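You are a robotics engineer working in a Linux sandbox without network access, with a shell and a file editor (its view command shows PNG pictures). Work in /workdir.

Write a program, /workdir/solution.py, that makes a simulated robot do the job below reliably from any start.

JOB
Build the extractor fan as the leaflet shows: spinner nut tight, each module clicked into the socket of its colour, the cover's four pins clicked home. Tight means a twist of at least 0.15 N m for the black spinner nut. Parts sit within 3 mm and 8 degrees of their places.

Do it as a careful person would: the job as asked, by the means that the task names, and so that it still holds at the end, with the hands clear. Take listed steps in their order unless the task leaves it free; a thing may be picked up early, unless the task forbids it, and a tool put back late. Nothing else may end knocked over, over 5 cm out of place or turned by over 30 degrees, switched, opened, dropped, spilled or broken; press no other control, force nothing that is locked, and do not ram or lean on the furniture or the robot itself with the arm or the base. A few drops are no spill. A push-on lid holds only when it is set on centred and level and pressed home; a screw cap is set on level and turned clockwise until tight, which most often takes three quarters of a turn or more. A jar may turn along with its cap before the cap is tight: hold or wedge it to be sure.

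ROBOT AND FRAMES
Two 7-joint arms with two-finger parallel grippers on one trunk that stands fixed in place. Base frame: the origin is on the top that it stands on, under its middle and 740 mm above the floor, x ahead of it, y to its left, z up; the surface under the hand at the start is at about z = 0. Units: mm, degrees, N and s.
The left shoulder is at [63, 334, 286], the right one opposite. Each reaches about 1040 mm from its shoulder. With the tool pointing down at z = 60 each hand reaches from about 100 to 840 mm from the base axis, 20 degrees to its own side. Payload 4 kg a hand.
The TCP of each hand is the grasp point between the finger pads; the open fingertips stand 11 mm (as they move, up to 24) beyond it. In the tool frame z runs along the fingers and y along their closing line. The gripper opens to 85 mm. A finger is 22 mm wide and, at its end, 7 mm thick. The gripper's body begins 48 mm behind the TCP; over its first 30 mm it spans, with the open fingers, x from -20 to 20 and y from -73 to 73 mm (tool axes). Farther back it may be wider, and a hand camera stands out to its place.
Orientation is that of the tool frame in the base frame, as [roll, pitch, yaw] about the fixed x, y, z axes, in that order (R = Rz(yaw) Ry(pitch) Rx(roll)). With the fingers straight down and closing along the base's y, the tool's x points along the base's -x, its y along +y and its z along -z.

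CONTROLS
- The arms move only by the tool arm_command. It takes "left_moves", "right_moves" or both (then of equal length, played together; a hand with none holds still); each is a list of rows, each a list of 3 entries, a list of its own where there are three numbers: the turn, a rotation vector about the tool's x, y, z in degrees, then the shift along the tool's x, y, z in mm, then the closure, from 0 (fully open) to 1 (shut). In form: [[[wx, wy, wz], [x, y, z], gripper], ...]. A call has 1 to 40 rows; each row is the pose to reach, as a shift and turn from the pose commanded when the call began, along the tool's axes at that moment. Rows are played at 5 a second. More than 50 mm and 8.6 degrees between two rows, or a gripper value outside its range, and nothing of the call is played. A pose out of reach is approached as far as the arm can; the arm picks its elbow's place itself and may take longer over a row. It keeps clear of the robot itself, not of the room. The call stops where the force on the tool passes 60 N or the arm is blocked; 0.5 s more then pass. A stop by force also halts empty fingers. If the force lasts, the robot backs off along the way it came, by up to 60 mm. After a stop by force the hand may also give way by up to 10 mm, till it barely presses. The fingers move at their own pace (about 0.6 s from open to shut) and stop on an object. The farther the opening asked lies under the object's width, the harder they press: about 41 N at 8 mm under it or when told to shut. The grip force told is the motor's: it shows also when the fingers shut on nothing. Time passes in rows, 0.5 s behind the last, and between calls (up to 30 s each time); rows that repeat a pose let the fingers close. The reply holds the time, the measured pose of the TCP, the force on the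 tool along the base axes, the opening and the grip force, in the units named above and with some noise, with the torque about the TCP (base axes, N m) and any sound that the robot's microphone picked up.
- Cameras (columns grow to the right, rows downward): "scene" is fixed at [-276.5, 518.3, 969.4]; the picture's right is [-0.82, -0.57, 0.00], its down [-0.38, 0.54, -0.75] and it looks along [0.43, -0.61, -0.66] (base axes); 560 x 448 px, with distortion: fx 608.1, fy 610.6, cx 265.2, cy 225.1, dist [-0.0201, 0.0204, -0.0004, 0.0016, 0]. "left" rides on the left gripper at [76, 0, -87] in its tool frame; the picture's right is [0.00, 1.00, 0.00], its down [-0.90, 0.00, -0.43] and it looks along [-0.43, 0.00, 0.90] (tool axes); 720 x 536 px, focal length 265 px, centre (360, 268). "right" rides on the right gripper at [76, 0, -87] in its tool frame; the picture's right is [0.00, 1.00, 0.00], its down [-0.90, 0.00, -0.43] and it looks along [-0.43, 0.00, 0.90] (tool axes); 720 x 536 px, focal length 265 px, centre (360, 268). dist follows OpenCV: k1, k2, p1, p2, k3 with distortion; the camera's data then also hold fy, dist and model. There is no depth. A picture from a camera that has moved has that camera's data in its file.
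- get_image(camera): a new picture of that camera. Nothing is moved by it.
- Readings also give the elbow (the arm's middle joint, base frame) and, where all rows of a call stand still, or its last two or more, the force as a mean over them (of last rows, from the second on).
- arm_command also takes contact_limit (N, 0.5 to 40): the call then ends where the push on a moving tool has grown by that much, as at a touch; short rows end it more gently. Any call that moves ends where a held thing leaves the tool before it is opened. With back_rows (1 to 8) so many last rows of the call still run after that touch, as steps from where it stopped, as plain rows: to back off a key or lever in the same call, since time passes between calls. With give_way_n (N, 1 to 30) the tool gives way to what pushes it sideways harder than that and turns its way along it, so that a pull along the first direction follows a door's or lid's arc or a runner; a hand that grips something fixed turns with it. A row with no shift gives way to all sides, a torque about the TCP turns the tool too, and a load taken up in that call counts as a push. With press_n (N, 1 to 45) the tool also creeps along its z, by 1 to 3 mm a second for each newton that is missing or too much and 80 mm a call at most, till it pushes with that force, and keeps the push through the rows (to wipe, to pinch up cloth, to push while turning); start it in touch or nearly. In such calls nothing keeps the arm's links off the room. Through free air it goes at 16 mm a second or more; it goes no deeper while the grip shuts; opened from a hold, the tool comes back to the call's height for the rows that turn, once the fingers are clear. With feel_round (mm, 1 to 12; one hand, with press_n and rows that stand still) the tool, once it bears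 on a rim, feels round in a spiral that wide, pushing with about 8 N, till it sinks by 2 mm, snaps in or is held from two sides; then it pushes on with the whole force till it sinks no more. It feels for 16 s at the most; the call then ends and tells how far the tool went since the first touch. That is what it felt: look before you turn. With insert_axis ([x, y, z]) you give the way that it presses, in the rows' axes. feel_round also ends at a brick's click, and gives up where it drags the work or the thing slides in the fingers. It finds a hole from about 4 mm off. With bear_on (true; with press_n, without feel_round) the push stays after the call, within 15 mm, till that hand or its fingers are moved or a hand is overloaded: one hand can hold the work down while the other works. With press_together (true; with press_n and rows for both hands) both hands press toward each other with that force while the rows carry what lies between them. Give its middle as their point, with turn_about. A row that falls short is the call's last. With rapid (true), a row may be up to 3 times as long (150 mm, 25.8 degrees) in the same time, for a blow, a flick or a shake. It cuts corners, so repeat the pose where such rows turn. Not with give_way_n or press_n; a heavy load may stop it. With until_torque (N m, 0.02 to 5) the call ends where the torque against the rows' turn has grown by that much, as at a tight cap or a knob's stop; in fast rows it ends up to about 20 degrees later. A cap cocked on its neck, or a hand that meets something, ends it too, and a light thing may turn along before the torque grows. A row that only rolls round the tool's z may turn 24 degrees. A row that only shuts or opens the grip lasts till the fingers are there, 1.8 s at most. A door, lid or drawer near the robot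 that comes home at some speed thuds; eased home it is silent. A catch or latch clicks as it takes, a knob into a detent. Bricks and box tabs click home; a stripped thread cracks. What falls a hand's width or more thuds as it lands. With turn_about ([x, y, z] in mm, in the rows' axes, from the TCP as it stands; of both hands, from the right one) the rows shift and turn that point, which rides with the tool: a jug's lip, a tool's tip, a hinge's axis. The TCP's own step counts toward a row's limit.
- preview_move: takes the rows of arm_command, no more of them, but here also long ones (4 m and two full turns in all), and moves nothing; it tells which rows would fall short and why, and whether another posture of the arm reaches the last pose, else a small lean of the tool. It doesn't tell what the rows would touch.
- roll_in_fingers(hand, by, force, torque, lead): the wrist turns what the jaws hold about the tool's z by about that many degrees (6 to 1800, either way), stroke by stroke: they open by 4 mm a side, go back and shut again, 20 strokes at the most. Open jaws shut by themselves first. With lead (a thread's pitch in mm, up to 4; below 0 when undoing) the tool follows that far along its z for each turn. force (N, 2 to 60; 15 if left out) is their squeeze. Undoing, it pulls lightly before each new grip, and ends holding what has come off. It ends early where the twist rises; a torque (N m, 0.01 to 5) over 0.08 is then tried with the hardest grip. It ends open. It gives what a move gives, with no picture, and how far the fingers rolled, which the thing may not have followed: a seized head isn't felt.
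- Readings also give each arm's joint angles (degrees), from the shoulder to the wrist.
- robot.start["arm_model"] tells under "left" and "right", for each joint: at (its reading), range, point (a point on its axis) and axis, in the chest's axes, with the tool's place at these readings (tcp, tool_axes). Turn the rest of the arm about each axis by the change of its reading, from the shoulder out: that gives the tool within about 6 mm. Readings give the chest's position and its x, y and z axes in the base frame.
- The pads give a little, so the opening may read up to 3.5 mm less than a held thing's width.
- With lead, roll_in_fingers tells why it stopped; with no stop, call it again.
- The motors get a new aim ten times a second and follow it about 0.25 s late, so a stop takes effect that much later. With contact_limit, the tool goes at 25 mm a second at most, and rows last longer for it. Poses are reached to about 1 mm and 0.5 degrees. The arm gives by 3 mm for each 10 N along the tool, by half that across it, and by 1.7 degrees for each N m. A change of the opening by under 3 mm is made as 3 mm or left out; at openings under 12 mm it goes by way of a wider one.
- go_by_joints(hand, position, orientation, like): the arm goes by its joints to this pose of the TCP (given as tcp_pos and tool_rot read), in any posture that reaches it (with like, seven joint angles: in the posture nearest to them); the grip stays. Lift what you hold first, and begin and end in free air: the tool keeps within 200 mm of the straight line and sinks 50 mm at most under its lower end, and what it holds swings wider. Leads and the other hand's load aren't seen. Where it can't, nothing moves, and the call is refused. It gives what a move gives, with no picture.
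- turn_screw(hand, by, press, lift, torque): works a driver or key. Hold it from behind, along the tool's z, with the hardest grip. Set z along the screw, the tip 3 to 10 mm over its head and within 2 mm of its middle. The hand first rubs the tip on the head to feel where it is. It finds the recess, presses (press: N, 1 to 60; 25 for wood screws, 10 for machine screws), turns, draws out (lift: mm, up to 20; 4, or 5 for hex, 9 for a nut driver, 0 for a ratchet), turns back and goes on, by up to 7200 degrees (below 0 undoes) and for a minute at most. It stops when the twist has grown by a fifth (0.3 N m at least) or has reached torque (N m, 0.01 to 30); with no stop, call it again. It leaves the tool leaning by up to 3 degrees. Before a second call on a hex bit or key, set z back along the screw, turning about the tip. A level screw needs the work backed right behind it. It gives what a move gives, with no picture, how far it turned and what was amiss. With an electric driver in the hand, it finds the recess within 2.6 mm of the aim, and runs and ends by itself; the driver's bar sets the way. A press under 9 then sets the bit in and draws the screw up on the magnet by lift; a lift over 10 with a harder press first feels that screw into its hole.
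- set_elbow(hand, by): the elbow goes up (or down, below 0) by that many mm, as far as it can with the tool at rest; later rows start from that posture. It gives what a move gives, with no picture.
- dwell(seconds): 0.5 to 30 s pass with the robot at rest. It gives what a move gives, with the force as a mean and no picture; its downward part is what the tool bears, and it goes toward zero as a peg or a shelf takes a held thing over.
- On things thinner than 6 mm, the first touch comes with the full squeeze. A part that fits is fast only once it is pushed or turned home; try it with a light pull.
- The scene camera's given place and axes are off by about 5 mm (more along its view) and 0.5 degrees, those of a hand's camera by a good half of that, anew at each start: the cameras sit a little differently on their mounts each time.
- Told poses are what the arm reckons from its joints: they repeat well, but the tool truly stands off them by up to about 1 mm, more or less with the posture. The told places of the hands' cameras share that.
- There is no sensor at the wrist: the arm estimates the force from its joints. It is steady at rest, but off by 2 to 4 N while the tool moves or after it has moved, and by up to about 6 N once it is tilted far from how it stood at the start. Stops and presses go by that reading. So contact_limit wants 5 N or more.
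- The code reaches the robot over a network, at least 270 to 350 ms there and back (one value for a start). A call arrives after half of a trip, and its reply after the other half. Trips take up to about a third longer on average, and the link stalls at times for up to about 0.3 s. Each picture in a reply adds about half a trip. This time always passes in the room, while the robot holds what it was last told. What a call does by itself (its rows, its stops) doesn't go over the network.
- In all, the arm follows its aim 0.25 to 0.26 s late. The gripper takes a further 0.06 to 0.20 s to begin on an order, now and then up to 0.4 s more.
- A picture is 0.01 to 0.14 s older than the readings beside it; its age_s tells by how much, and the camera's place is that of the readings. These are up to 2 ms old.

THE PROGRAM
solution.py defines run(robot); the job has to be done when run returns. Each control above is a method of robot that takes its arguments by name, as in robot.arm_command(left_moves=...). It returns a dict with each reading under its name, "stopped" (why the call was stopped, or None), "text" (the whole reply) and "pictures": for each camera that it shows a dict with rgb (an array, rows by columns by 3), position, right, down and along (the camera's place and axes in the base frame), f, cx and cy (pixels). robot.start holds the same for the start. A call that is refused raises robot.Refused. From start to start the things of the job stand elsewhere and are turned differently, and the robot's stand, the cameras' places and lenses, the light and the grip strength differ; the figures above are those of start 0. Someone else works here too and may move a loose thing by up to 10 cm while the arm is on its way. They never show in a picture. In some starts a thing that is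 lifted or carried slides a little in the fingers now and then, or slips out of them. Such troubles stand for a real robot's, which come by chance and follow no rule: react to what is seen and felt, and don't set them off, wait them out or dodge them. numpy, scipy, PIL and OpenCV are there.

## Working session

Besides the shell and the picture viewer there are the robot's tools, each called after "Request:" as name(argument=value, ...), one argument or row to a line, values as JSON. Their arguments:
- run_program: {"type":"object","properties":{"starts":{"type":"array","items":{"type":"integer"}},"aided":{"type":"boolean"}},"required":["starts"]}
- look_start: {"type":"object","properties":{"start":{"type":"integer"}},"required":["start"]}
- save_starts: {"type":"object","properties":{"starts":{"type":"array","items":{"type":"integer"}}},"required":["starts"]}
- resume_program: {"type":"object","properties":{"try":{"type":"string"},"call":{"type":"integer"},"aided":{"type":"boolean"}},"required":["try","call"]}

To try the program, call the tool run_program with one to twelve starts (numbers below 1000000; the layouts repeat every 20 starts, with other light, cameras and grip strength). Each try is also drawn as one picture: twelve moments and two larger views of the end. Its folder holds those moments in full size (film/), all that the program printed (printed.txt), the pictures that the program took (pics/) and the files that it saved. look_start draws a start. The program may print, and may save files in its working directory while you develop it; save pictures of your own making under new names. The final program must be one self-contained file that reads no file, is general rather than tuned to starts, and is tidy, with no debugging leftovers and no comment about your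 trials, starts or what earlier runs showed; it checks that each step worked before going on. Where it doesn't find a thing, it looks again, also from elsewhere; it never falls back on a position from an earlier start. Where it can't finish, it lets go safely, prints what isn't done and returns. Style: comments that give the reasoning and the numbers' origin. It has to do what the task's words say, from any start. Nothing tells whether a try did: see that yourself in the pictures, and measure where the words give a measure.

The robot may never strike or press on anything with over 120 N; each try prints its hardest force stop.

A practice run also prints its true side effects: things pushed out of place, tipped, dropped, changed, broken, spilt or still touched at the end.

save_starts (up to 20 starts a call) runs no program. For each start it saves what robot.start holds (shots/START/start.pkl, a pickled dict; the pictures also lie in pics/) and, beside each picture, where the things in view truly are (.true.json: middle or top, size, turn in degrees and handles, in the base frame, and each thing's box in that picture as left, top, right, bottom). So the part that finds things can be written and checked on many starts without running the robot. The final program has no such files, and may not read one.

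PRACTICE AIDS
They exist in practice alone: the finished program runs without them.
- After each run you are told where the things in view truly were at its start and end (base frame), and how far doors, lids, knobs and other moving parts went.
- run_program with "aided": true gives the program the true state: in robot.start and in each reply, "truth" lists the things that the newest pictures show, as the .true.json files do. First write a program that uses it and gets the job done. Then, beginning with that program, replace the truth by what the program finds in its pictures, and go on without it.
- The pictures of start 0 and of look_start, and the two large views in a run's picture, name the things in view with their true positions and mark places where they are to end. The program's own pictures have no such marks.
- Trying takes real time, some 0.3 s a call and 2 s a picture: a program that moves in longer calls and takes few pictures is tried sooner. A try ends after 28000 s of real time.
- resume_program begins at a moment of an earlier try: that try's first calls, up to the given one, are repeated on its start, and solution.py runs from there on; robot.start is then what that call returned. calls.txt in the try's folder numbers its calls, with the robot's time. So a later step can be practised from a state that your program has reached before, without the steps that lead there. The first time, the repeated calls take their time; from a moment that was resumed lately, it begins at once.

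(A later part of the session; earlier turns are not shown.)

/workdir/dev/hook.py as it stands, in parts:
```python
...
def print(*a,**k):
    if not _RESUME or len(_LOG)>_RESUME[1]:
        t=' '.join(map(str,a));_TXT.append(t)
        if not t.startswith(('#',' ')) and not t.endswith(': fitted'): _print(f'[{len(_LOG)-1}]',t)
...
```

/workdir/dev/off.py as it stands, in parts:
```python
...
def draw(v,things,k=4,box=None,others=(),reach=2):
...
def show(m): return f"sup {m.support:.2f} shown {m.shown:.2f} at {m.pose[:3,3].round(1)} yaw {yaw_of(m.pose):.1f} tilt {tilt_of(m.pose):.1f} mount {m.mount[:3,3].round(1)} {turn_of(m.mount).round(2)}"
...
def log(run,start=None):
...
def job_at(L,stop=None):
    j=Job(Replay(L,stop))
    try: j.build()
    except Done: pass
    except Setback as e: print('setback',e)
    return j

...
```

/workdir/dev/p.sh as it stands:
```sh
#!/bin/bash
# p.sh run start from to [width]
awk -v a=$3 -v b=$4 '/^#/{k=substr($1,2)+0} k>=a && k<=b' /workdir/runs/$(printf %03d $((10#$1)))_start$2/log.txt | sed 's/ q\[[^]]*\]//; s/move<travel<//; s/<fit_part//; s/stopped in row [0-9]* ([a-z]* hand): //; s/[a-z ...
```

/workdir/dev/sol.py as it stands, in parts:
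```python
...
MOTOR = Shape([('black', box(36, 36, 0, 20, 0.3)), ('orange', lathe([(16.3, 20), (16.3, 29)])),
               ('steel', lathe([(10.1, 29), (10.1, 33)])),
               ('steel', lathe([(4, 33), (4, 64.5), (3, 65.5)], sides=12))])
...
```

Request:
run_program(
  starts=[40,41,42,43,44,45,46,47,48,49,50,51],
  aided=true,
)

```text
start 40: the program ran to its end; ended at 852 s after 361 calls; force stops 0; side effects: none; picture: runs/029_start40/film.png
truly, at the start (base frame, mm): fan motor middle [415.0, -10.0, 42.0], turned -90.0 degrees; fan impeller middle [227.0, 60.0, 21.0], turned -90.0 degrees; louvred fan cover middle [331.0, -420.0, 38.0], turned -90.0 degrees; black spinner nut middle [415.0, -90.0, 17.0], turned -90.0 degrees; blue timer module middle [195.0, -28.0, 22.0], turned -90.0 degrees; green humidity module middle [195.0, -84.0, 22.0], turned -90.0 degrees; orange terminal module middle [245.0, -28.0, 22.0], turned -90.0 degrees; red fuse module middle [245.0, -84.0, 22.0], turned -90.0 degrees; grey push pin middle [201.0, -355.0, 25.0], turned -90.0 degrees; grey push pin middle [201.0, -400.0, 25.0], turned -90.0 degrees; grey push pin middle [201.0, -445.0, 25.0], turned -90.0 degrees; grey push pin middle [201.0, -490.0, 25.0], turned -90.0 degrees; yellow t-shirt middle [445.0, -669.0, 39.0], its own corners (two of the hem, then the upper outer ends) [[440.0, -750.0, 6.0], [422.0, -674.0, 5.0], [543.0, -653.0, 5.0], [372.0, -730.0, 7.0]], the middle of its top edge [498.0, -577.0, 6.0], 17% lying open; shallow washing basket middle [455.0, -678.0, 43.0], turned -90.0 degrees; extractor fan leaflet middle [579.0, -182.0, 133.0], turned -92.0 degrees; fan housing middle [265.0, -210.0, 49.0], turned -90.0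 degrees
truly, at the end (base frame, mm): fan impeller middle [266.0, -212.0, 57.0], turned -90.0 degrees; louvred fan cover middle [265.0, -211.0, 79.0], turned -90.0 degrees; black spinner nut middle [265.0, -212.0, 77.0], turned -128.0 degrees; green humidity module middle [324.0, -267.0, 66.0], turned -90.0 degrees; orange terminal module middle [207.0, -156.0, 66.0], turned -90.0 degrees; grey push pin middle [331.0, -211.0, 90.0], turned -28.0 degrees; grey push pin middle [265.0, -145.0, 90.0], turned -27.0 degrees; grey push pin middle [199.0, -212.0, 91.0], turned 47.0 degrees; grey push pin middle [266.0, -277.0, 90.0], turned -40.0 degrees; yellow t-shirt middle [445.0, -669.0, 39.0], its own corners (two of the hem, then the upper outer ends) [[440.0, -750.0, 6.0], [422.0, -674.0, 5.0], [543.0, -653.0, 5.0], [372.0, -730.0, 7.0]], the middle of its top edge [498.0, -577.0, 6.0], 17% lying open; folded green t-shirt middle [456.0, 265.0, 40.0], turned -89.0 degrees; shallow washing basket middle [455.0, -678.0, 43.0], turned -90.0 degrees; folded blue t-shirt middle [454.0, 257.0, 19.0], turned -91.0 degrees; linen board middle [455.0, 258.0, 5.0], turned -90.0 degrees
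[361] The fan is built.
[361] real 1407 cpu 19 fitted 12

start 41: the program ran to its end; ended at 885 s after 373 calls; force stops 0; side effects: none; picture: runs/029_start41/film.png
truly, at the start (base frame, mm): fan motor middle [415.0, -10.0, 42.0], turned -90.0 degrees; fan impeller middle [227.0, 60.0, 21.0], turned -90.0 degrees; louvred fan cover middle [331.0, -420.0, 38.0], turned -90.0 degrees; black spinner nut middle [415.0, -90.0, 17.0], turned -90.0 degrees; blue timer module middle [195.0, -28.0, 22.0], turned -90.0 degrees; green humidity module middle [195.0, -84.0, 22.0], turned -90.0 degrees; orange terminal module middle [245.0, -28.0, 22.0], turned -90.0 degrees; red fuse module middle [245.0, -84.0, 22.0], turned -90.0 degrees; grey push pin middle [201.0, -355.0, 25.0], turned -90.0 degrees; grey push pin middle [201.0, -400.0, 25.0], turned -90.0 degrees; grey push pin middle [201.0, -445.0, 25.0], turned -90.0 degrees; grey push pin middle [201.0, -490.0, 25.0], turned -90.0 degrees; yellow t-shirt middle [450.0, -667.0, 39.0], its own corners (two of the hem, then the upper outer ends) [[444.0, -748.0, 6.0], [427.0, -672.0, 5.0], [549.0, -653.0, 5.0], [376.0, -727.0, 7.0]], the middle of its top edge [504.0, -576.0, 6.0], 17% lying open; shallow washing basket middle [460.0, -676.0, 43.0], turned -91.0 degrees; extractor fan leaflet middle [578.0, -234.0, 133.0], turned -89.0 degrees; fan housing middle [265.0, -210.0, 49.0], turned -90.0 degrees
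truly, at the end (base frame, mm): fan motor middle [266.0, -211.0, 46.0], turned -91.0 degrees; fan impeller middle [266.0, -212.0, 57.0], turned -92.0 degrees; louvred fan cover middle [266.0, -211.0, 79.0], turned -92.0 degrees; black spinner nut middle [266.0, -211.0, 77.0], turned -120.0 degrees; green humidity module middle [322.0, -269.0, 66.0], turned -92.0 degrees; orange terminal module middle [210.0, -153.0, 66.0], turned -93.0 degrees; grey push pin middle [200.0, -209.0, 90.0], turned -48.0 degrees; grey push pin middle [332.0, -213.0, 90.0], turned -33.0 degrees; grey push pin middle [268.0, -145.0, 90.0], turned 0.0 degrees; grey push pin middle [264.0, -277.0, 90.0], turned -49.0 degrees; yellow t-shirt middle [450.0, -667.0, 39.0], its own corners (two of the hem, then the upper outer ends) [[444.0, -748.0, 6.0], [427.0, -672.0, 5.0], [549.0, -653.0, 5.0], [376.0, -727.0, 7.0]], the middle of its top edge [504.0, -576.0, 6.0], 17% lying open; folded green t-shirt middle [456.0, 265.0, 40.0], turned -89.0 degrees; shallow washing basket middle [460.0, -676.0, 43.0], turned -91.0 degrees; folded blue t-shirt middle [454.0, 257.0, 19.0], turned -91.0 degrees; linen board middle [455.0, 258.0, 5.0], turned -90.0 degrees
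[373] The fan is built.
[373] real 1439 cpu 19 fitted 12

start 42: the program ran to its end; ended at 900 s after 373 calls; force stops 0; side effects: none; picture: runs/029_start42/film.png
truly, at the start (base frame, mm): fan motor middle [415.0, -10.0, 42.0], turned -90.0 degrees; fan impeller middle [227.0, 60.0, 21.0], turned -90.0 degrees; louvred fan cover middle [331.0, -420.0, 38.0], turned -90.0 degrees; black spinner nut middle [415.0, -90.0, 17.0], turned -90.0 degrees; blue timer module middle [195.0, -28.0, 22.0], turned -90.0 degrees; green humidity module middle [195.0, -84.0, 22.0], turned -90.0 degrees; orange terminal module middle [245.0, -28.0, 22.0], turned -90.0 degrees; red fuse module middle [245.0, -84.0, 22.0], turned -90.0 degrees; grey push pin middle [201.0, -355.0, 25.0], turned -90.0 degrees; grey push pin middle [201.0, -400.0, 25.0], turned -90.0 degrees; grey push pin middle [201.0, -445.0, 25.0], turned -90.0 degrees; grey push pin middle [201.0, -490.0, 25.0], turned -90.0 degrees; yellow t-shirt middle [492.0, -659.0, 39.0], its own corners (two of the hem, then the upper outer ends) [[489.0, -740.0, 6.0], [469.0, -664.0, 5.0], [590.0, -640.0, 5.0], [420.0, -721.0, 7.0]], the middle of its top edge [542.0, -565.0, 6.0], 17% lying open; shallow washing basket middle [502.0, -667.0, 43.0], turned -89.0 degrees; extractor fan leaflet middle [574.0, -193.0, 133.0], turned -89.0 degrees; fan housing middle [265.0, -210.0, 49.0], turned -90.0 degrees
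truly, at the end (base frame, mm): fan impeller middle [265.0, -211.0, 57.0], turned -90.0 degrees; louvred fan cover middle [266.0, -211.0, 79.0], turned -91.0 degrees; black spinner nut middle [265.0, -211.0, 77.0], turned -119.0 degrees; green humidity module middle [323.0, -268.0, 66.0], turned -90.0 degrees; grey push pin middle [332.0, -212.0, 90.0], turned -34.0 degrees; grey push pin middle [267.0, -145.0, 90.0], turned -33.0 degrees; grey push pin middle [200.0, -210.0, 90.0], turned 4.0 degrees; grey push pin middle [265.0, -277.0, 90.0], turned -42.0 degrees; folded green t-shirt middle [456.0, 265.0, 40.0], turned -89.0 degrees; yellow t-shirt middle [492.0, -659.0, 39.0], its own corners (two of the hem, then the upper outer ends) [[489.0, -740.0, 6.0], [469.0, -664.0, 5.0], [590.0, -640.0, 5.0], [420.0, -721.0, 7.0]], the middle of its top edge [542.0, -565.0, 6.0], 17% lying open; folded blue t-shirt middle [454.0, 257.0, 19.0], turned -91.0 degrees; shallow washing basket middle [502.0, -667.0, 43.0], turned -89.0 degrees; linen board middle [455.0, 258.0, 5.0], turned -90.0 degrees
[373] The fan is built.
[373] real 1457 cpu 20 fitted 12

start 43: the program ran to its end; ended at 856 s after 365 calls; force stops 0; side effects: none; picture: runs/029_start43/film.png
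truly, at the start (base frame, mm): fan motor middle [415.0, -10.0, 42.0], turned -90.0 degrees; fan impeller middle [227.0, 60.0, 21.0], turned -90.0 degrees; louvred fan cover middle [331.0, -420.0, 38.0], turned -90.0 degrees; black spinner nut middle [415.0, -90.0, 17.0], turned -90.0 degrees; blue timer module middle [195.0, -28.0, 22.0], turned -90.0 degrees; green humidity module middle [195.0, -84.0, 22.0], turned -90.0 degrees; orange terminal module middle [245.0, -28.0, 22.0], turned -90.0 degrees; red fuse module middle [245.0, -84.0, 22.0], turned -90.0 degrees; grey push pin middle [201.0, -355.0, 25.0], turned -90.0 degrees; grey push pin middle [201.0, -400.0, 25.0], turned -90.0 degrees; grey push pin middle [201.0, -445.0, 25.0], turned -90.0 degrees; grey push pin middle [201.0, -490.0, 25.0], turned -90.0 degrees; extractor fan leaflet middle [579.0, -131.0, 133.0], turned -88.0 degrees; yellow t-shirt middle [414.0, -656.0, 39.0], its own corners (two of the hem, then the upper outer ends) [[409.0, -737.0, 6.0], [391.0, -661.0, 5.0], [512.0, -639.0, 5.0], [341.0, -717.0, 7.0]], the middle of its top edge [466.0, -563.0, 6.0], 17% lying open; shallow washing basket middle [424.0, -665.0, 43.0], turned -90.0 degrees; folded green t-shirt middle [456.0, 265.0, 40.0], turned -89.0 degrees
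truly, at the end (base frame, mm): fan impeller middle [265.0, -211.0, 57.0], turned -96.0 degrees; louvred fan cover middle [266.0, -211.0, 79.0], turned -94.0 degrees; black spinner nut middle [266.0, -212.0, 77.0], turned -126.0 degrees; green humidity module middle [320.0, -271.0, 66.0], turned -92.0 degrees; grey push pin middle [200.0, -207.0, 90.0], turned -47.0 degrees; grey push pin middle [262.0, -277.0, 90.0], turned -30.0 degrees; grey push pin middle [332.0, -216.0, 90.0], turned -32.0 degrees; grey push pin middle [271.0, -146.0, 90.0], turned -20.0 degrees; folded green t-shirt middle [456.0, 265.0, 40.0], turned -89.0 degrees; folded blue t-shirt middle [454.0, 257.0, 19.0], turned -91.0 degrees; yellow t-shirt middle [414.0, -656.0, 39.0], its own corners (two of the hem, then the upper outer ends) [[409.0, -737.0, 6.0], [391.0, -661.0, 5.0], [512.0, -639.0, 5.0], [341.0, -717.0, 7.0]], the middle of its top edge [466.0, -563.0, 6.0], 17% lying open; linen board middle [455.0, 258.0, 5.0], turned -90.0 degrees; shallow washing basket middle [424.0, -665.0, 43.0], turned -90.0 degrees; extractor fan leaflet middle [579.0, -131.0, 133.0], turned -88.0 degrees
[365] The fan is built.
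[365] real 1436 cpu 19 fitted 12

start 44: the program ran to its end; ended at 898 s after 373 calls; force stops 0; side effects: none; picture: runs/029_start44/film.png
truly, at the start (base frame, mm): fan motor middle [415.0, -10.0, 42.0], turned -90.0 degrees; fan impeller middle [227.0, 60.0, 21.0], turned -90.0 degrees; louvred fan cover middle [331.0, -420.0, 38.0], turned -90.0 degrees; black spinner nut middle [415.0, -90.0, 17.0], turned -90.0 degrees; blue timer module middle [195.0, -28.0, 22.0], turned -90.0 degrees; green humidity module middle [195.0, -84.0, 22.0], turned -90.0 degrees; orange terminal module middle [245.0, -28.0, 22.0], turned -90.0 degrees; red fuse module middle [245.0, -84.0, 22.0], turned -90.0 degrees; grey push pin middle [201.0, -355.0, 25.0], turned -90.0 degrees; grey push pin middle [201.0, -400.0, 25.0], turned -90.0 degrees; grey push pin middle [201.0, -445.0, 25.0], turned -90.0 degrees; grey push pin middle [201.0, -490.0, 25.0], turned -90.0 degrees; yellow t-shirt middle [489.0, -667.0, 39.0], its own corners (two of the hem, then the upper outer ends) [[482.0, -747.0, 6.0], [466.0, -671.0, 5.0], [587.0, -652.0, 5.0], [414.0, -726.0, 7.0]], the middle of its top edge [543.0, -575.0, 6.0], 17% lying open; shallow washing basket middle [498.0, -676.0, 43.0], turned -91.0 degrees; extractor fan leaflet middle [580.0, -253.0, 133.0], turned -93.0 degrees; folded green t-shirt middle [456.0, 265.0, 40.0], turned -89.0 degrees
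truly, at the end (base frame, mm): fan motor middle [266.0, -211.0, 46.0], turned -94.0 degrees; fan impeller middle [266.0, -211.0, 57.0], turned -96.0 degrees; louvred fan cover middle [266.0, -211.0, 79.0], turned -93.0 degrees; black spinner nut middle [266.0, -211.0, 77.0], turned -124.0 degrees; green humidity module middle [320.0, -271.0, 66.0], turned -94.0 degrees; orange terminal module middle [212.0, -152.0, 66.0], turned -94.0 degrees; grey push pin middle [270.0, -145.0, 90.0], turned -31.0 degrees; grey push pin middle [332.0, -215.0, 90.0], turned -28.0 degrees; grey push pin middle [200.0, -207.0, 90.0], turned -6.0 degrees; grey push pin middle [262.0, -277.0, 90.0], turned -51.0 degrees; folded green t-shirt middle [456.0, 265.0, 40.0], turned -89.0 degrees; yellow t-shirt middle [489.0, -667.0, 39.0], its own corners (two of the hem, then the upper outer ends) [[482.0, -747.0, 6.0], [466.0, -671.0, 5.0], [587.0, -652.0, 5.0], [414.0, -726.0, 7.0]], the middle of its top edge [543.0, -575.0, 6.0], 17% lying open; folded blue t-shirt middle [454.0, 257.0, 19.0], turned -91.0 degrees; shallow washing basket middle [498.0, -676.0, 43.0], turned -91.0 degrees; linen board middle [455.0, 258.0, 5.0], turned -90.0 degrees
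[373] The fan is built.
[373] real 1482 cpu 20 fitted 12

start 45: the program ran to its end; ended at 1045 s after 421 calls; force stops 0; side effects: none; picture: runs/029_start45/film.png
truly, at the start (base frame, mm): fan motor middle [415.0, -10.0, 42.0], turned -90.0 degrees; fan impeller middle [227.0, 60.0, 21.0], turned -90.0 degrees; louvred fan cover middle [331.0, -420.0, 38.0], turned -90.0 degrees; black spinner nut middle [415.0, -90.0, 17.0], turned -90.0 degrees; blue timer module middle [195.0, -28.0, 22.0], turned -90.0 degrees; green humidity module middle [195.0, -84.0, 22.0], turned -90.0 degrees; orange terminal module middle [245.0, -28.0, 22.0], turned -90.0 degrees; red fuse module middle [245.0, -84.0, 22.0], turned -90.0 degrees; grey push pin middle [201.0, -355.0, 25.0], turned -90.0 degrees; grey push pin middle [201.0, -400.0, 25.0], turned -90.0 degrees; grey push pin middle [201.0, -445.0, 25.0], turned -90.0 degrees; grey push pin middle [201.0, -490.0, 25.0], turned -90.0 degrees; extractor fan leaflet middle [593.0, -246.0, 133.0], turned -88.0 degrees; yellow t-shirt middle [440.0, -661.0, 39.0], its own corners (two of the hem, then the upper outer ends) [[433.0, -742.0, 6.0], [417.0, -666.0, 5.0], [539.0, -647.0, 5.0], [365.0, -720.0, 7.0]], the middle of its top edge [495.0, -570.0, 6.0], 18% lying open; shallow washing basket middle [450.0, -671.0, 43.0], turned -91.0 degrees; folded green t-shirt middle [456.0, 265.0, 40.0], turned -89.0 degrees
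truly, at the end (base frame, mm): fan impeller middle [267.0, -211.0, 57.0], turned -91.0 degrees; louvred fan cover middle [266.0, -210.0, 79.0], turned -89.0 degrees; black spinner nut middle [266.0, -211.0, 77.0], turned -120.0 degrees; grey push pin middle [332.0, -210.0, 90.0], turned -34.0 degrees; grey push pin middle [200.0, -211.0, 90.0], turned -45.0 degrees; grey push pin middle [267.0, -277.0, 90.0], turned -30.0 degrees; grey push pin middle [265.0, -145.0, 90.0], turned -10.0 degrees; yellow t-shirt middle [440.0, -661.0, 39.0], its own corners (two of the hem, then the upper outer ends) [[433.0, -742.0, 6.0], [417.0, -666.0, 5.0], [539.0, -647.0, 5.0], [365.0, -720.0, 7.0]], the middle of its top edge [495.0, -570.0, 6.0], 18% lying open; folded green t-shirt middle [456.0, 265.0, 40.0], turned -89.0 degrees; shallow washing basket middle [450.0, -671.0, 43.0], turned -91.0 degrees; folded blue t-shirt middle [454.0, 257.0, 19.0], turned -91.0 degrees; linen board middle [455.0, 258.0, 5.0], turned -90.0 degrees
[217] blue module: the blue module slipped out of the fingers
[239] blue module: the blue module has to be turned over first
[421] The fan is built.
[421] real 1639 cpu 28 fitted 12

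start 46: the program ran to its end; ended at 877 s after 372 calls; force stops 0; side effects: none; picture: runs/029_start46/film.png
truly, at the start (base frame, mm): fan motor middle [415.0, -10.0, 42.0], turned -90.0 degrees; fan impeller middle [227.0, 60.0, 21.0], turned -90.0 degrees; louvred fan cover middle [331.0, -420.0, 38.0], turned -90.0 degrees; black spinner nut middle [415.0, -90.0, 17.0], turned -90.0 degrees; blue timer module middle [195.0, -28.0, 22.0], turned -90.0 degrees; green humidity module middle [195.0, -84.0, 22.0], turned -90.0 degrees; orange terminal module middle [245.0, -28.0, 22.0], turned -90.0 degrees; red fuse module middle [245.0, -84.0, 22.0], turned -90.0 degrees; grey push pin middle [201.0, -355.0, 25.0], turned -90.0 degrees; grey push pin middle [201.0, -400.0, 25.0], turned -90.0 degrees; grey push pin middle [201.0, -445.0, 25.0], turned -90.0 degrees; grey push pin middle [201.0, -490.0, 25.0], turned -90.0 degrees; extractor fan leaflet middle [576.0, -230.0, 133.0], turned -92.0 degrees; yellow t-shirt middle [430.0, -662.0, 39.0], its own corners (two of the hem, then the upper outer ends) [[424.0, -743.0, 6.0], [407.0, -667.0, 5.0], [529.0, -648.0, 5.0], [356.0, -721.0, 7.0]], the middle of its top edge [485.0, -571.0, 6.0], 17% lying open; shallow washing basket middle [440.0, -672.0, 43.0], turned -91.0 degrees; folded green t-shirt middle [456.0, 265.0, 40.0], turned -89.0 degrees
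truly, at the end (base frame, mm): fan impeller middle [265.0, -212.0, 57.0], turned -92.0 degrees; louvred fan cover middle [265.0, -211.0, 79.0], turned -91.0 degrees; black spinner nut middle [265.0, -212.0, 77.0], turned -117.0 degrees; green humidity module middle [323.0, -268.0, 66.0], turned -90.0 degrees; grey push pin middle [332.0, -213.0, 90.0], turned -35.0 degrees; grey push pin middle [265.0, -277.0, 90.0], turned -52.0 degrees; grey push pin middle [267.0, -145.0, 90.0], turned 47.0 degrees; grey push pin middle [200.0, -210.0, 90.0], turned -15.0 degrees; yellow t-shirt middle [430.0, -662.0, 39.0], its own corners (two of the hem, then the upper outer ends) [[424.0, -743.0, 6.0], [407.0, -667.0, 5.0], [529.0, -648.0, 5.0], [356.0, -721.0, 7.0]], the middle of its top edge [485.0, -571.0, 6.0], 17% lying open; folded green t-shirt middle [456.0, 265.0, 40.0], turned -89.0 degrees; shallow washing basket middle [440.0, -672.0, 43.0], turned -91.0 degrees; folded blue t-shirt middle [454.0, 257.0, 19.0], turned -91.0 degrees; linen board middle [455.0, 258.0, 5.0], turned -90.0 degrees
[372] The fan is built.
[372] real 1489 cpu 20 fitted 12

start 47: the program ran to its end; ended at 983 s after 423 calls; force stops 0; side effects: none; picture: runs/029_start47/film.png
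truly, at the start (base frame, mm): fan motor middle [415.0, -10.0, 42.0], turned -90.0 degrees; fan impeller middle [227.0, 60.0, 21.0], turned -90.0 degrees; louvred fan cover middle [331.0, -420.0, 38.0], turned -90.0 degrees; black spinner nut middle [415.0, -90.0, 17.0], turned -90.0 degrees; blue timer module middle [195.0, -28.0, 22.0], turned -90.0 degrees; green humidity module middle [195.0, -84.0, 22.0], turned -90.0 degrees; orange terminal module middle [245.0, -28.0, 22.0], turned -90.0 degrees; red fuse module middle [245.0, -84.0, 22.0], turned -90.0 degrees; grey push pin middle [201.0, -355.0, 25.0], turned -90.0 degrees; grey push pin middle [201.0, -400.0, 25.0], turned -90.0 degrees; grey push pin middle [201.0, -445.0, 25.0], turned -90.0 degrees; grey push pin middle [201.0, -490.0, 25.0], turned -90.0 degrees; extractor fan leaflet middle [569.0, -196.0, 133.0], turned -90.0 degrees; yellow t-shirt middle [451.0, -669.0, 39.0], its own corners (two of the hem, then the upper outer ends) [[447.0, -750.0, 6.0], [428.0, -674.0, 5.0], [549.0, -652.0, 5.0], [378.0, -730.0, 7.0]], the middle of its top edge [503.0, -577.0, 6.0], 17% lying open; shallow washing basket middle [461.0, -678.0, 43.0], turned -90.0 degrees; fan housing middle [265.0, -210.0, 49.0], turned -90.0 degrees
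truly, at the end (base frame, mm): fan impeller middle [266.0, -210.0, 57.0], turned -90.0 degrees; louvred fan cover middle [266.0, -211.0, 79.0], turned -88.0 degrees; black spinner nut middle [266.0, -211.0, 77.0], turned -117.0 degrees; green humidity module middle [325.0, -265.0, 66.0], turned -88.0 degrees; orange terminal module middle [207.0, -156.0, 66.0], turned -88.0 degrees; grey push pin middle [332.0, -209.0, 90.0], turned -28.0 degrees; grey push pin middle [264.0, -145.0, 90.0], turned -43.0 degrees; grey push pin middle [200.0, -213.0, 90.0], turned -8.0 degrees; grey push pin middle [268.0, -277.0, 90.0], turned -42.0 degrees; yellow t-shirt middle [451.0, -669.0, 39.0], its own corners (two of the hem, then the upper outer ends) [[447.0, -750.0, 6.0], [428.0, -674.0, 5.0], [549.0, -652.0, 5.0], [378.0, -730.0, 7.0]], the middle of its top edge [503.0, -577.0, 6.0], 17% lying open; folded green t-shirt middle [456.0, 265.0, 40.0], turned -89.0 degrees; shallow washing basket middle [461.0, -678.0, 43.0], turned -90.0 degrees; folded blue t-shirt middle [454.0, 257.0, 19.0], turned -91.0 degrees; linen board middle [455.0, 258.0, 5.0], turned -90.0 degrees
[41] motor: the motor is no longer where it was seen
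[220] orange module: the orange module slipped out of the fingers
[423] The fan is built.
[423] real 1556 cpu 30 fitted 12

start 48: the program ran to its end; ended at 894 s after 374 calls; force stops 0; side effects: none; picture: runs/029_start48/film.png
truly, at the start (base frame, mm): fan motor middle [415.0, -10.0, 42.0], turned -90.0 degrees; fan impeller middle [227.0, 60.0, 21.0], turned -90.0 degrees; louvred fan cover middle [331.0, -420.0, 38.0], turned -90.0 degrees; black spinner nut middle [415.0, -90.0, 17.0], turned -90.0 degrees; blue timer module middle [195.0, -28.0, 22.0], turned -90.0 degrees; green humidity module middle [195.0, -84.0, 22.0], turned -90.0 degrees; orange terminal module middle [245.0, -28.0, 22.0], turned -90.0 degrees; red fuse module middle [245.0, -84.0, 22.0], turned -90.0 degrees; grey push pin middle [201.0, -355.0, 25.0], turned -90.0 degrees; grey push pin middle [201.0, -400.0, 25.0], turned -90.0 degrees; grey push pin middle [201.0, -445.0, 25.0], turned -90.0 degrees; grey push pin middle [201.0, -490.0, 25.0], turned -90.0 degrees; yellow t-shirt middle [445.0, -669.0, 39.0], its own corners (two of the hem, then the upper outer ends) [[440.0, -750.0, 6.0], [422.0, -674.0, 5.0], [543.0, -653.0, 5.0], [372.0, -730.0, 7.0]], the middle of its top edge [498.0, -577.0, 6.0], 17% lying open; extractor fan leaflet middle [577.0, -164.0, 133.0], turned -92.0 degrees; shallow washing basket middle [455.0, -678.0, 43.0], turned -90.0 degrees; fan housing middle [265.0, -210.0, 49.0], turned -90.0 degrees
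truly, at the end (base frame, mm): fan impeller middle [266.0, -211.0, 57.0], turned -92.0 degrees; louvred fan cover middle [266.0, -211.0, 79.0], turned -92.0 degrees; black spinner nut middle [266.0, -211.0, 77.0], turned -122.0 degrees; green humidity module middle [322.0, -269.0, 66.0], turned -92.0 degrees; orange terminal module middle [210.0, -153.0, 66.0], turned -92.0 degrees; grey push pin middle [332.0, -213.0, 90.0], turned -29.0 degrees; grey push pin middle [268.0, -145.0, 90.0], turned -31.0 degrees; grey push pin middle [200.0, -209.0, 90.0], turned -1.0 degrees; grey push pin middle [264.0, -277.0, 90.0], turned -47.0 degrees; yellow t-shirt middle [445.0, -669.0, 39.0], its own corners (two of the hem, then the upper outer ends) [[440.0, -750.0, 6.0], [422.0, -674.0, 5.0], [543.0, -653.0, 5.0], [372.0, -730.0, 7.0]], the middle of its top edge [498.0, -577.0, 6.0], 17% lying open; folded green t-shirt middle [456.0, 265.0, 40.0], turned -89.0 degrees; shallow washing basket middle [455.0, -678.0, 43.0], turned -90.0 degrees; folded blue t-shirt middle [454.0, 257.0, 19.0], turned -91.0 degrees; linen board middle [455.0, 258.0, 5.0], turned -90.0 degrees
[374] The fan is built.
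[374] real 1450 cpu 20 fitted 12

start 49: the program ran to its end; ended at 896 s after 372 calls; force stops 0; side effects: none; picture: runs/029_start49/film.png
truly, at the start (base frame, mm): fan motor middle [415.0, -10.0, 42.0], turned -90.0 degrees; fan impeller middle [227.0, 60.0, 21.0], turned -90.0 degrees; louvred fan cover middle [331.0, -420.0, 38.0], turned -90.0 degrees; black spinner nut middle [415.0, -90.0, 17.0], turned -90.0 degrees; blue timer module middle [195.0, -28.0, 22.0], turned -90.0 degrees; green humidity module middle [195.0, -84.0, 22.0], turned -90.0 degrees; orange terminal module middle [245.0, -28.0, 22.0], turned -90.0 degrees; red fuse module middle [245.0, -84.0, 22.0], turned -90.0 degrees; grey push pin middle [201.0, -355.0, 25.0], turned -90.0 degrees; grey push pin middle [201.0, -400.0, 25.0], turned -90.0 degrees; grey push pin middle [201.0, -445.0, 25.0], turned -90.0 degrees; grey push pin middle [201.0, -490.0, 25.0], turned -90.0 degrees; extractor fan leaflet middle [586.0, -180.0, 133.0], turned -89.0 degrees; fan housing middle [265.0, -210.0, 49.0], turned -90.0 degrees; brown work board middle [315.0, -210.0, 25.0], turned -90.0 degrees; yellow t-shirt middle [436.0, -657.0, 39.0], its own corners (two of the hem, then the upper outer ends) [[430.0, -737.0, 6.0], [413.0, -661.0, 5.0], [534.0, -641.0, 5.0], [362.0, -717.0, 7.0]], the middle of its top edge [489.0, -565.0, 6.0], 17% lying open
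truly, at the end (base frame, mm): fan impeller middle [266.0, -212.0, 57.0], turned -95.0 degrees; louvred fan cover middle [265.0, -211.0, 79.0], turned -93.0 degrees; black spinner nut middle [266.0, -212.0, 77.0], turned -72.0 degrees; green humidity module middle [320.0, -271.0, 66.0], turned -93.0 degrees; grey push pin middle [331.0, -215.0, 90.0], turned -31.0 degrees; grey push pin middle [200.0, -207.0, 90.0], turned 0.0 degrees; grey push pin middle [269.0, -146.0, 90.0], turned -7.0 degrees; grey push pin middle [261.0, -277.0, 90.0], turned -48.0 degrees; yellow t-shirt middle [436.0, -657.0, 39.0], its own corners (two of the hem, then the upper outer ends) [[430.0, -737.0, 6.0], [413.0, -661.0, 5.0], [534.0, -641.0, 5.0], [362.0, -717.0, 7.0]], the middle of its top edge [489.0, -565.0, 6.0], 17% lying open; folded green t-shirt middle [456.0, 265.0, 40.0], turned -89.0 degrees; shallow washing basket middle [445.0, -666.0, 43.0], turned -90.0 degrees; folded blue t-shirt middle [454.0, 257.0, 19.0], turned -91.0 degrees; linen board middle [455.0, 258.0, 5.0], turned -90.0 degrees
[372] The fan is built.
[372] real 1459 cpu 20 fitted 12

start 50: the program ran to its end; ended at 884 s after 374 calls; force stops 0; side effects: none; picture: runs/029_start50/film.png
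truly, at the start (base frame, mm): fan motor middle [415.0, -10.0, 42.0], turned -90.0 degrees; fan impeller middle [227.0, 60.0, 21.0], turned -90.0 degrees; louvred fan cover middle [331.0, -420.0, 38.0], turned -90.0 degrees; black spinner nut middle [415.0, -90.0, 17.0], turned -90.0 degrees; blue timer module middle [195.0, -28.0, 22.0], turned -90.0 degrees; green humidity module middle [195.0, -84.0, 22.0], turned -90.0 degrees; orange terminal module middle [245.0, -28.0, 22.0], turned -90.0 degrees; red fuse module middle [245.0, -84.0, 22.0], turned -90.0 degrees; grey push pin middle [201.0, -355.0, 25.0], turned -90.0 degrees; grey push pin middle [201.0, -400.0, 25.0], turned -90.0 degrees; grey push pin middle [201.0, -445.0, 25.0], turned -90.0 degrees; yellow t-shirt middle [444.0, -668.0, 39.0], its own corners (two of the hem, then the upper outer ends) [[439.0, -749.0, 6.0], [422.0, -673.0, 5.0], [543.0, -653.0, 5.0], [371.0, -728.0, 7.0]], the middle of its top edge [498.0, -576.0, 6.0], 17% lying open; shallow washing basket middle [454.0, -677.0, 43.0], turned -90.0 degrees; extractor fan leaflet middle [586.0, -235.0, 133.0], turned -93.0 degrees; fan housing middle [265.0, -210.0, 49.0], turned -90.0 degrees; brown work board middle [315.0, -210.0, 25.0], turned -90.0 degrees
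truly, at the end (base frame, mm): fan impeller middle [266.0, -211.0, 57.0], turned -93.0 degrees; louvred fan cover middle [267.0, -212.0, 79.0], turned -93.0 degrees; black spinner nut middle [266.0, -211.0, 77.0], turned -121.0 degrees; green humidity module middle [322.0, -270.0, 66.0], turned -92.0 degrees; orange terminal module middle [212.0, -152.0, 66.0], turned -93.0 degrees; grey push pin middle [333.0, -214.0, 90.0], turned -36.0 degrees; grey push pin middle [270.0, -145.0, 90.0], turned -60.0 degrees; grey push pin middle [201.0, -208.0, 90.0], turned -3.0 degrees; grey push pin middle [263.0, -277.0, 90.0], turned -47.0 degrees; yellow t-shirt middle [444.0, -668.0, 39.0], its own corners (two of the hem, then the upper outer ends) [[439.0, -749.0, 6.0], [422.0, -673.0, 5.0], [543.0, -653.0, 5.0], [371.0, -728.0, 7.0]], the middle of its top edge [498.0, -576.0, 6.0], 17% lying open; folded green t-shirt middle [456.0, 265.0, 40.0], turned -89.0 degrees; shallow washing basket middle [454.0, -677.0, 43.0], turned -90.0 degrees; folded blue t-shirt middle [454.0, 257.0, 19.0], turned -91.0 degrees; linen board middle [455.0, 258.0, 5.0], turned -90.0 degrees
[217] blue module: the blue module is no longer where it was seen
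[374] The fan is built.
[374] real 1427 cpu 20 fitted 12

start 51: the program ran to its end; ended at 861 s after 369 calls; force stops 0; side effects: none; picture: runs/029_start51/film.png
truly, at the start (base frame, mm): fan motor middle [415.0, -10.0, 42.0], turned -90.0 degrees; fan impeller middle [227.0, 60.0, 21.0], turned -90.0 degrees; louvred fan cover middle [331.0, -420.0, 38.0], turned -90.0 degrees; black spinner nut middle [415.0, -90.0, 17.0], turned -90.0 degrees; blue timer module middle [195.0, -28.0, 22.0], turned -90.0 degrees; green humidity module middle [195.0, -84.0, 22.0], turned -90.0 degrees; orange terminal module middle [245.0, -28.0, 22.0], turned -90.0 degrees; red fuse module middle [245.0, -84.0, 22.0], turned -90.0 degrees; grey push pin middle [201.0, -355.0, 25.0], turned -90.0 degrees; grey push pin middle [201.0, -400.0, 25.0], turned -90.0 degrees; grey push pin middle [201.0, -445.0, 25.0], turned -90.0 degrees; grey push pin middle [201.0, -490.0, 25.0], turned -90.0 degrees; extractor fan leaflet middle [585.0, -136.0, 133.0], turned -89.0 degrees; yellow t-shirt middle [410.0, -669.0, 39.0], its own corners (two of the hem, then the upper outer ends) [[407.0, -750.0, 6.0], [388.0, -674.0, 5.0], [509.0, -651.0, 5.0], [338.0, -730.0, 7.0]], the middle of its top edge [462.0, -576.0, 6.0], 17% lying open; shallow washing basket middle [420.0, -677.0, 43.0], turned -89.0 degrees; folded green t-shirt middle [456.0, 265.0, 40.0], turned -89.0 degrees
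truly, at the end (base frame, mm): fan impeller middle [265.0, -211.0, 57.0], turned -94.0 degrees; louvred fan cover middle [266.0, -212.0, 79.0], turned -90.0 degrees; black spinner nut middle [265.0, -212.0, 77.0], turned -117.0 degrees; green humidity module middle [323.0, -268.0, 66.0], turned -90.0 degrees; grey push pin middle [332.0, -212.0, 90.0], turned -32.0 degrees; grey push pin middle [265.0, -277.0, 90.0], turned -49.0 degrees; grey push pin middle [266.0, -145.0, 90.0], turned 45.0 degrees; grey push pin middle [200.0, -211.0, 90.0], turned -8.0 degrees; yellow t-shirt middle [410.0, -669.0, 39.0], its own corners (two of the hem, then the upper outer ends) [[407.0, -750.0, 6.0], [388.0, -674.0, 5.0], [509.0, -651.0, 5.0], [338.0, -730.0, 7.0]], the middle of its top edge [462.0, -576.0, 6.0], 17% lying open; folded green t-shirt middle [456.0, 265.0, 40.0], turned -89.0 degrees; shallow washing basket middle [420.0, -677.0, 43.0], turned -89.0 degrees; folded blue t-shirt middle [454.0, 257.0, 19.0], turned -91.0 degrees; linen board middle [455.0, 258.0, 5.0], turned -90.0 degrees; extractor fan leaflet middle [585.0, -136.0, 133.0], turned -89.0 degrees
[369] The fan is built.
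[369] real 1418 cpu 20 fitted 12
```

```bash
cd /workdir/runs; for s in 40 41 42 43 44 45 46 47 48 49 50 51; do f=029_start$s/log.txt; echo "$s snaps $(grep -c -i 'snap\|click' $f) twist $(grep -c 'twist' $f) thud $(grep -c -i 'thud' $f) crack $(grep -c -i crack $f) minsup $(grep '   fit' $f | grep -v check_load | awk '{for(i=1;i<=NF;i++) if($i=="sup") print $(i+1),$2,$3}' | sort -n | head -3 | tr '\n' ';')"; done; grep -n 'twist' 029_start40/log.txt | cut -c1-400; cd ..; dev/p.sh 29 45 214 262 150 | grep -v 'move<' | head -70
```

```text
40 snaps 8 twist 2 thud 0 crack 0 minsup 0.77 take PIN_IN_RACK;0.83 take MOTOR;0.83 take MOTOR;
41 snaps 8 twist 2 thud 0 crack 0 minsup 0.77 track HOUSING;0.80 take MOTOR;0.83 take red;
42 snaps 8 twist 2 thud 0 crack 0 minsup 0.74 inspect NUT;0.76 track HOUSING;0.78 track HOUSING;
43 snaps 8 twist 2 thud 0 crack 0 minsup 0.72 take MOTOR;0.83 take MOTOR;0.87 inspect MOTOR;
44 snaps 8 twist 2 thud 0 crack 0 minsup 0.76 take MOTOR;0.77 take MOTOR;0.80 track HOUSING;
45 snaps 8 twist 2 thud 1 crack 0 minsup 0.79 take MOTOR;0.80 take MOTOR;0.82 track HOUSING;
46 snaps 8 twist 2 thud 0 crack 0 minsup 0.68 take MOTOR;0.72 take MOTOR;0.79 track HOUSING;
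47 snaps 8 twist 2 thud 1 crack 0 minsup 0.00 take MOTOR;0.79 take MOTOR;0.80 track HOUSING;
48 snaps 8 twist 2 thud 0 crack 0 minsup 0.67 take MOTOR;0.68 take MOTOR;0.77 track HOUSING;
49 snaps 8 twist 2 thud 0 crack 0 minsup 0.70 take MOTOR;0.71 take MOTOR;0.75 track HOUSING;
50 snaps 8 twist 2 thud 0 crack 0 minsup 0.00 take blue;0.79 track HOUSING;0.80 track HOUSING;
51 snaps 8 twist 2 thud 0 crack 0 minsup 0.81 take PIN_IN_RACK;0.81 track HOUSING;0.82 track HOUSING;
169:#125 414.6 l roll<tighten<fit_part [265.8, -208.8, 96.4] y-136 w38.4 F[-0.5, 0.2, 0.1] q[78, 48, 16, 75, -14, 60, -104]  fingers rolled: 2.0 strokes: 2 stopped: the twist at the wrist rose to the torque asked for
171:#127 428.1 l roll<tighten<fit_part [266.2, -208.8, 96.4] y-138 w38.8 F[0.2, 0.9, 0.7] q[77, 48, 15, 75, -13, 59, -102]  fingers rolled: 2.0 strokes: 2 stopped: the twist at the wrist rose to the torque asked for
#214 l lower<take [195.6, -28.8, 45.4] y90 w32.0 7 
#215 l open_to<take [195.5, -28.8, 45.5] y90 w18.2 
#217 l set_in [274.2, -106.8, 159.6] y91 w0.0 heard: thud the held thing left the tool; the commanded pose is now the measured one
blue module: the blue module slipped out of the fingers
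#218 l look_at [251.0, -174.1, 193.9] y111 w0.0 
 true blue timer m [267.0, -81.0, 18.0] yaw -90.0 tilt 90
 fit track HOUSING n219 sup 0.98 shown 0.52 at [ 265.6 -211.8 53.5] yaw 0.9 tilt 0.0 moved [ 0.5 -0.3 -0.1]
#220 l make_way [390.0, 403.8, 280.3] y-167 w0.0 
#221 r look_at [279.7, -100.5, 194.8] y-134 w34.3 
 true blue timer m [267.0, -81.0, 18.0] yaw -90.0 tilt 90
 true folded blue [454.0, 257.0, 19.0] yaw -91.0 tilt 0
#223 r look_at [280.1, -113.2, 195.4] y136 w34.3 
 true blue timer m [267.0, -81.0, 18.0] yaw -90.0 tilt 90
 true folded blue [454.0, 257.0, 19.0] yaw -91.0 tilt 0
#225 r look_at [269.7, -102.8, 195.1] y-75 w34.3 
#226 r look_at [267.9, -101.1, 195.9] y-44 w34.3 
 true blue timer m [267.0, -81.0, 18.0] yaw -90.0 tilt 90
 true folded blue [454.0, 257.0, 19.0] yaw -91.0 tilt 0
#228 r look_at [267.9, -101.1, 195.8] y-44 w34.3 
#229 r raise_elbow<travel<look_at [268.0, -101.0, 195.5] y-44 w34.3 OOR: row 1
#230 r look_at [302.1, -204.4, 141.8] y-74 w34.3 
 true blue timer m [267.0, -81.0, 18.0] yaw -90.0 tilt 90
 made out blue module n231 score 1.19 [267.7 -79.7 18.1] tilt 90 axis 1
#232 r look_at [252.8, -111.5, 142.9] y-131 w34.3 
 true blue timer m [267.0, -81.0, 18.0] yaw -90.0 tilt 90
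 true folded blue [454.0, 257.0, 19.0] yaw -91.0 tilt 0
#234 r take [281.5, -79.2, 67.1] y-179 w38.3 
 true blue timer m [267.0, -81.0, 18.0] yaw -90.0 tilt 90
 true folded blue [454.0, 257.0, 19.0] yaw -91.0 tilt 0
 fit take blue n235 sup 0.95 shown 1.00 at [254.6 -79.9 17.6] yaw 0.6 tilt 90.2 moved [-0.1 -0. -0.6]
 fit take blue n235 sup 1.00 shown 1.00 at [254.6 -79.9 17.6] yaw 0.5 tilt 90.2 moved [ 0. 0. -0.]
#237 r lower<take [282.1, -78.0, 38.0] y-179 w38.0 7 touch
#238 r open_to<take [281.6, -79.7, 38.0] y-179 w24.1 
blue module: the blue module has to be turned over first
#240 r set_down [306.2, -28.6, 151.9] y-113 w24.1 
#241 r set_down [320.3, -0.6, 151.3] y-75 w24.1 
#242 r lower<travel<set_down [320.0, 0.4, 58.2] y-75 w24.1 12 
#243 r lower<set_down<recover [319.9, 0.4, 37.1] y-75 w24.1 7 touch
#244 r open_to<let_go<set_down [320.2, -0.4, 37.0] y-75 w37.6 
#246 r look_at [319.8, -0.7, 147.0] y-75 w37.6 
#247 r raise_elbow<travel<look_at [320.1, -0.5, 147.1] y-75 w37.6 OOR: row 1
#248 r look_at [231.4, -232.5, 193.9] y-150 w37.6 
 true blue timer m [315.0, 18.0, 22.0] yaw 15.0 tilt 0
 true folded blue [454.0, 257.0, 19.0] yaw -91.0 tilt 0
 fit track HOUSING n249 sup 0.96 shown 0.50 at [ 267.5 -210. 53.2] yaw 0.8 tilt 0.0 moved [ 1.9 1.8 -0.3]
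#250 r make_way [231.5, -232.4, 193.8] y-150 w37.6 
#251 r raise_elbow<travel<make_way [231.5, -232.4, 193.8] y-150 w37.6 OOR: row 1
#252 r make_way [390.1, -497.5, 279.4] y153 w37.6 
#253 l look_at [320.0, 13.2, 147.3] y130 w0.0 
 true blue timer m [315.0, 18.0, 22.0] yaw 15.0 tilt 0
#255 l look_at [308.7, 14.8, 147.7] y39 w0.0 
 true blue timer m [315.0, 18.0, 22.0] yaw 15.0 tilt 0
#257 l look_at [319.6, 23.8, 149.9] y-172 w0.0 
#258 l look_at [321.0, 25.8, 147.1] y-141 w0.0 
 true blue timer m [315.0, 18.0, 22.0] yaw 15.0 tilt 0
#260 l look_at [269.2, 75.8, 124.6] y129 w0.0 
 true blue timer m [315.0, 18.0, 22.0] yaw 15.0 tilt 0
 true folded blue [454.0, 257.0, 19.0] yaw -91.0 tilt 0
 made out blue module n261 score 1.34 [314.3 17.6 22.8] tilt 0 axis 83
#262 l look_at [287.8, 50.6, 161.1] y129 w0.0 
 true blue timer m [315.0, 18.0, 22.0] yaw 15.0 tilt 0
 true folded blue [454.0, 257.0, 19.0] yaw -91.0 tilt 0
```

View /workdir/runs/029_start45/film.png

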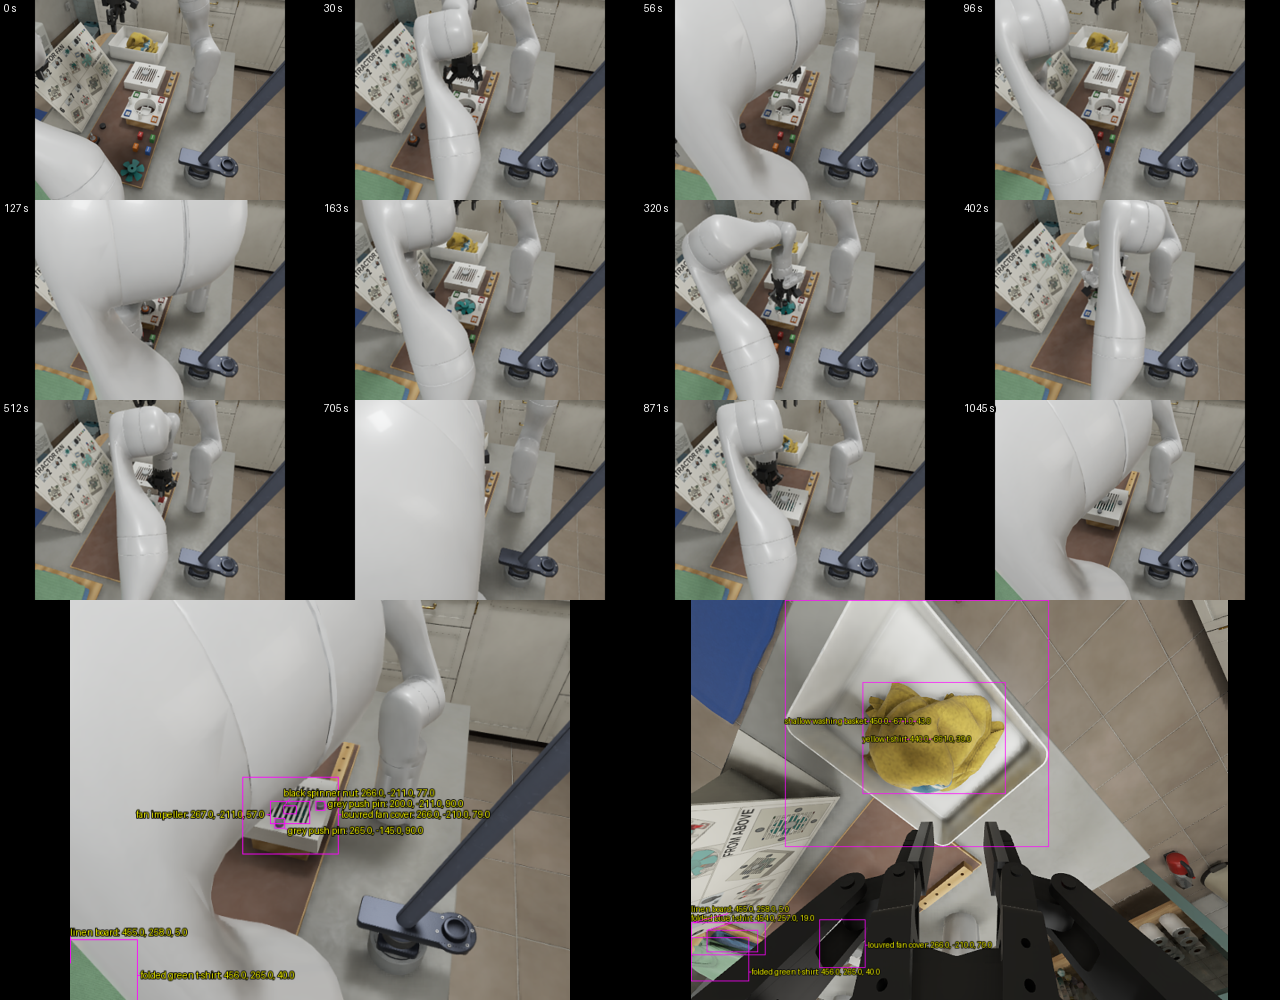

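```bash
cd /workdir/dev; sed -n 40,200p off.py | grep -n "^def \|^class " ; grep -A14 "^def job_at" off.py; grep -A8 "^def view_at" off.py; grep -h "take MOTOR" ../runs/029_start4[68]/log.txt; grep -h -B3 -A1 "slipped" ../runs/029_start47/log.txt | cut -c1-200
```

```text
4:def descend(make,x,groups,steps=(1,0.5,0.25),leeway=(2,2,0,0,0,2),free=None):
18:def log(run,start=None):
29:def pic(L,n):
32:def view_at(L,n,mount=np.eye(4),tint=None):
38:class Done(BaseException): pass
39:class Replay:
52:def job_at(L,stop=None):
59:def tint_of(v):
63:def shots():
68:def inview(v,p,m=10):
def job_at(L,stop=None):
    j=Job(Replay(L,stop))
    try: j.build()
    except Done: pass
    except Setback as e: print('setback',e)
    return j

def tint_of(v):
    logs=np.log(v.rgb[:FINGER_ROW].reshape(-1,3)+12);logs=logs[logs.max(1)<np.log(260)]
    b=logs[logs.mean(1)>np.median(logs.mean(1))];return np.median(b-b.mean(1,keepdims=True),axis=0)
TRUE={'motor':(415,-10,9),'impeller':(227,60,9),'nut':(415,-90,9),'blue module':(195,-28,9),'green module':(195,-84,9),'orange module':(245,-28,9),'red module':(245,-84,9),'cover':(331,-420,9),'pin 1':(201,-355,11),'pin 2':(201,-400,11),'pin 3':(201,-445,11),'pin 4':(201,-490,11)}
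def shots():
    for s in sorted(map(int,os.listdir('/workdir/shots'))):
        st=pickle.load(open(f'/workdir/shots/{s}/start.pkl','rb'))
        for c in ('left','right'):
def view_at(L,n,mount=np.eye(4),tint=None):
    p=pic(L,n);c=p['side']
    rep=next(r for _,_,r in L[n::-1] if c+'_tcp_pos' in r)
    v=mkview(p,mount,rep[c+'_grip_width'])
    if tint is not None: v.tint=tint
    return v
class Done(BaseException): pass
class Replay:
    replay=True
   fit take MOTOR n36 sup 0.68 shown 1.00 at [414.2  -9.8   9. ] yaw 0.2 tilt 0.0 moved [-0.9  0.1  0.6]
   fit take MOTOR n36 sup 0.72 shown 1.00 at [413.9  -9.7   9. ] yaw 0.1 tilt 0.0 moved [-0.2  0.1  0. ]
   fit take MOTOR n39 sup 0.67 shown 1.00 at [414.9  -9.4   9.1] yaw -0.2 tilt 0.0 moved [-0.1  0.2  0.3]
   fit take MOTOR n39 sup 0.68 shown 1.00 at [414.8  -9.3   9.1] yaw -0.1 tilt 0.0 moved [-0.1  0.1 -0. ]
#218 592.4 l open_to<take<fit_part [245.5, -27.6, 45.3] y90 w18.0 F[0.3, 0.6, 1.6] q[52, 37, -14, 114, 17, 32, 12]  
#219 594.2 l move<rise<take [245.5, -27.5, 67.7] y90 w18.0 F[-0.4, -0.9, 0.1] q[51, 34, -16, 113, 16, 35, 13]  
#220 596.7 l move<travel<set_in [220.5, -112.5, 160.9] y90 w0.0 F[-0.1, 0.0, 0.3] q[57, 32, -20, 93, 12, 57, 9]  heard: thud stopped in row 9 (left hand): the held thing left the tool; the commanded p
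orange module: the orange module slipped out of the fingers
#221 598.9 l move<travel<look_at [252.1, -172.6, 194.1] y111 w0.0 F[-0.1, -1.5, 0.1] q[61, 37, -14, 76, 9, 68, -6]  
```

```bash
cd /workdir/dev; cat > t24.py <<'EOF'
from off import *
ims=[]
for st,n in ((46,36),(48,39),(49,None),(43,None)):
    L=log(29,st);got=[]
    f0=sol.fit
    def f(shape,pose,views,*a,**k):
        m=f0(shape,pose,views,*a,**k)
        if shape is MOTOR and len(views)==2 and not got: got.append((m,views))
        return m
    sol.fit=f
    job_at(L,45);sol.fit=f0
    m,views=got[0];print(st,show(m))
    ims.append(np.hstack([cv2.resize(draw(v,[(MOTOR,m.pose)],4),(300,380),interpolation=cv2.INTER_AREA) for v in views]))
cv2.imwrite('/workdir/v/m.png',np.vstack([np.hstack(ims[:2]),np.hstack(ims[2:])])[...,::-1])
EOF
python t24.py
```

```text
46 sup 0.68 shown 1.00 at [414.2  -9.8   9. ] yaw 0.2 tilt 0.0 mount [-0.  0.  0.] [-0. -0.  0.]
48 sup 0.67 shown 1.00 at [414.9  -9.4   9.1] yaw -0.2 tilt 0.0 mount [-0. -0.  0.] [-0. -0.  0.]
49 sup 0.70 shown 1.00 at [415.1  -9.4   8.9] yaw -0.1 tilt 0.0 mount [-0.  0.  0.] [-0. -0.  0.]
43 sup 0.72 shown 1.00 at [415.3  -9.1   9.7] yaw 89.6 tilt 0.0 mount [-0.  0.  0.] [-0. -0.  0.]
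```

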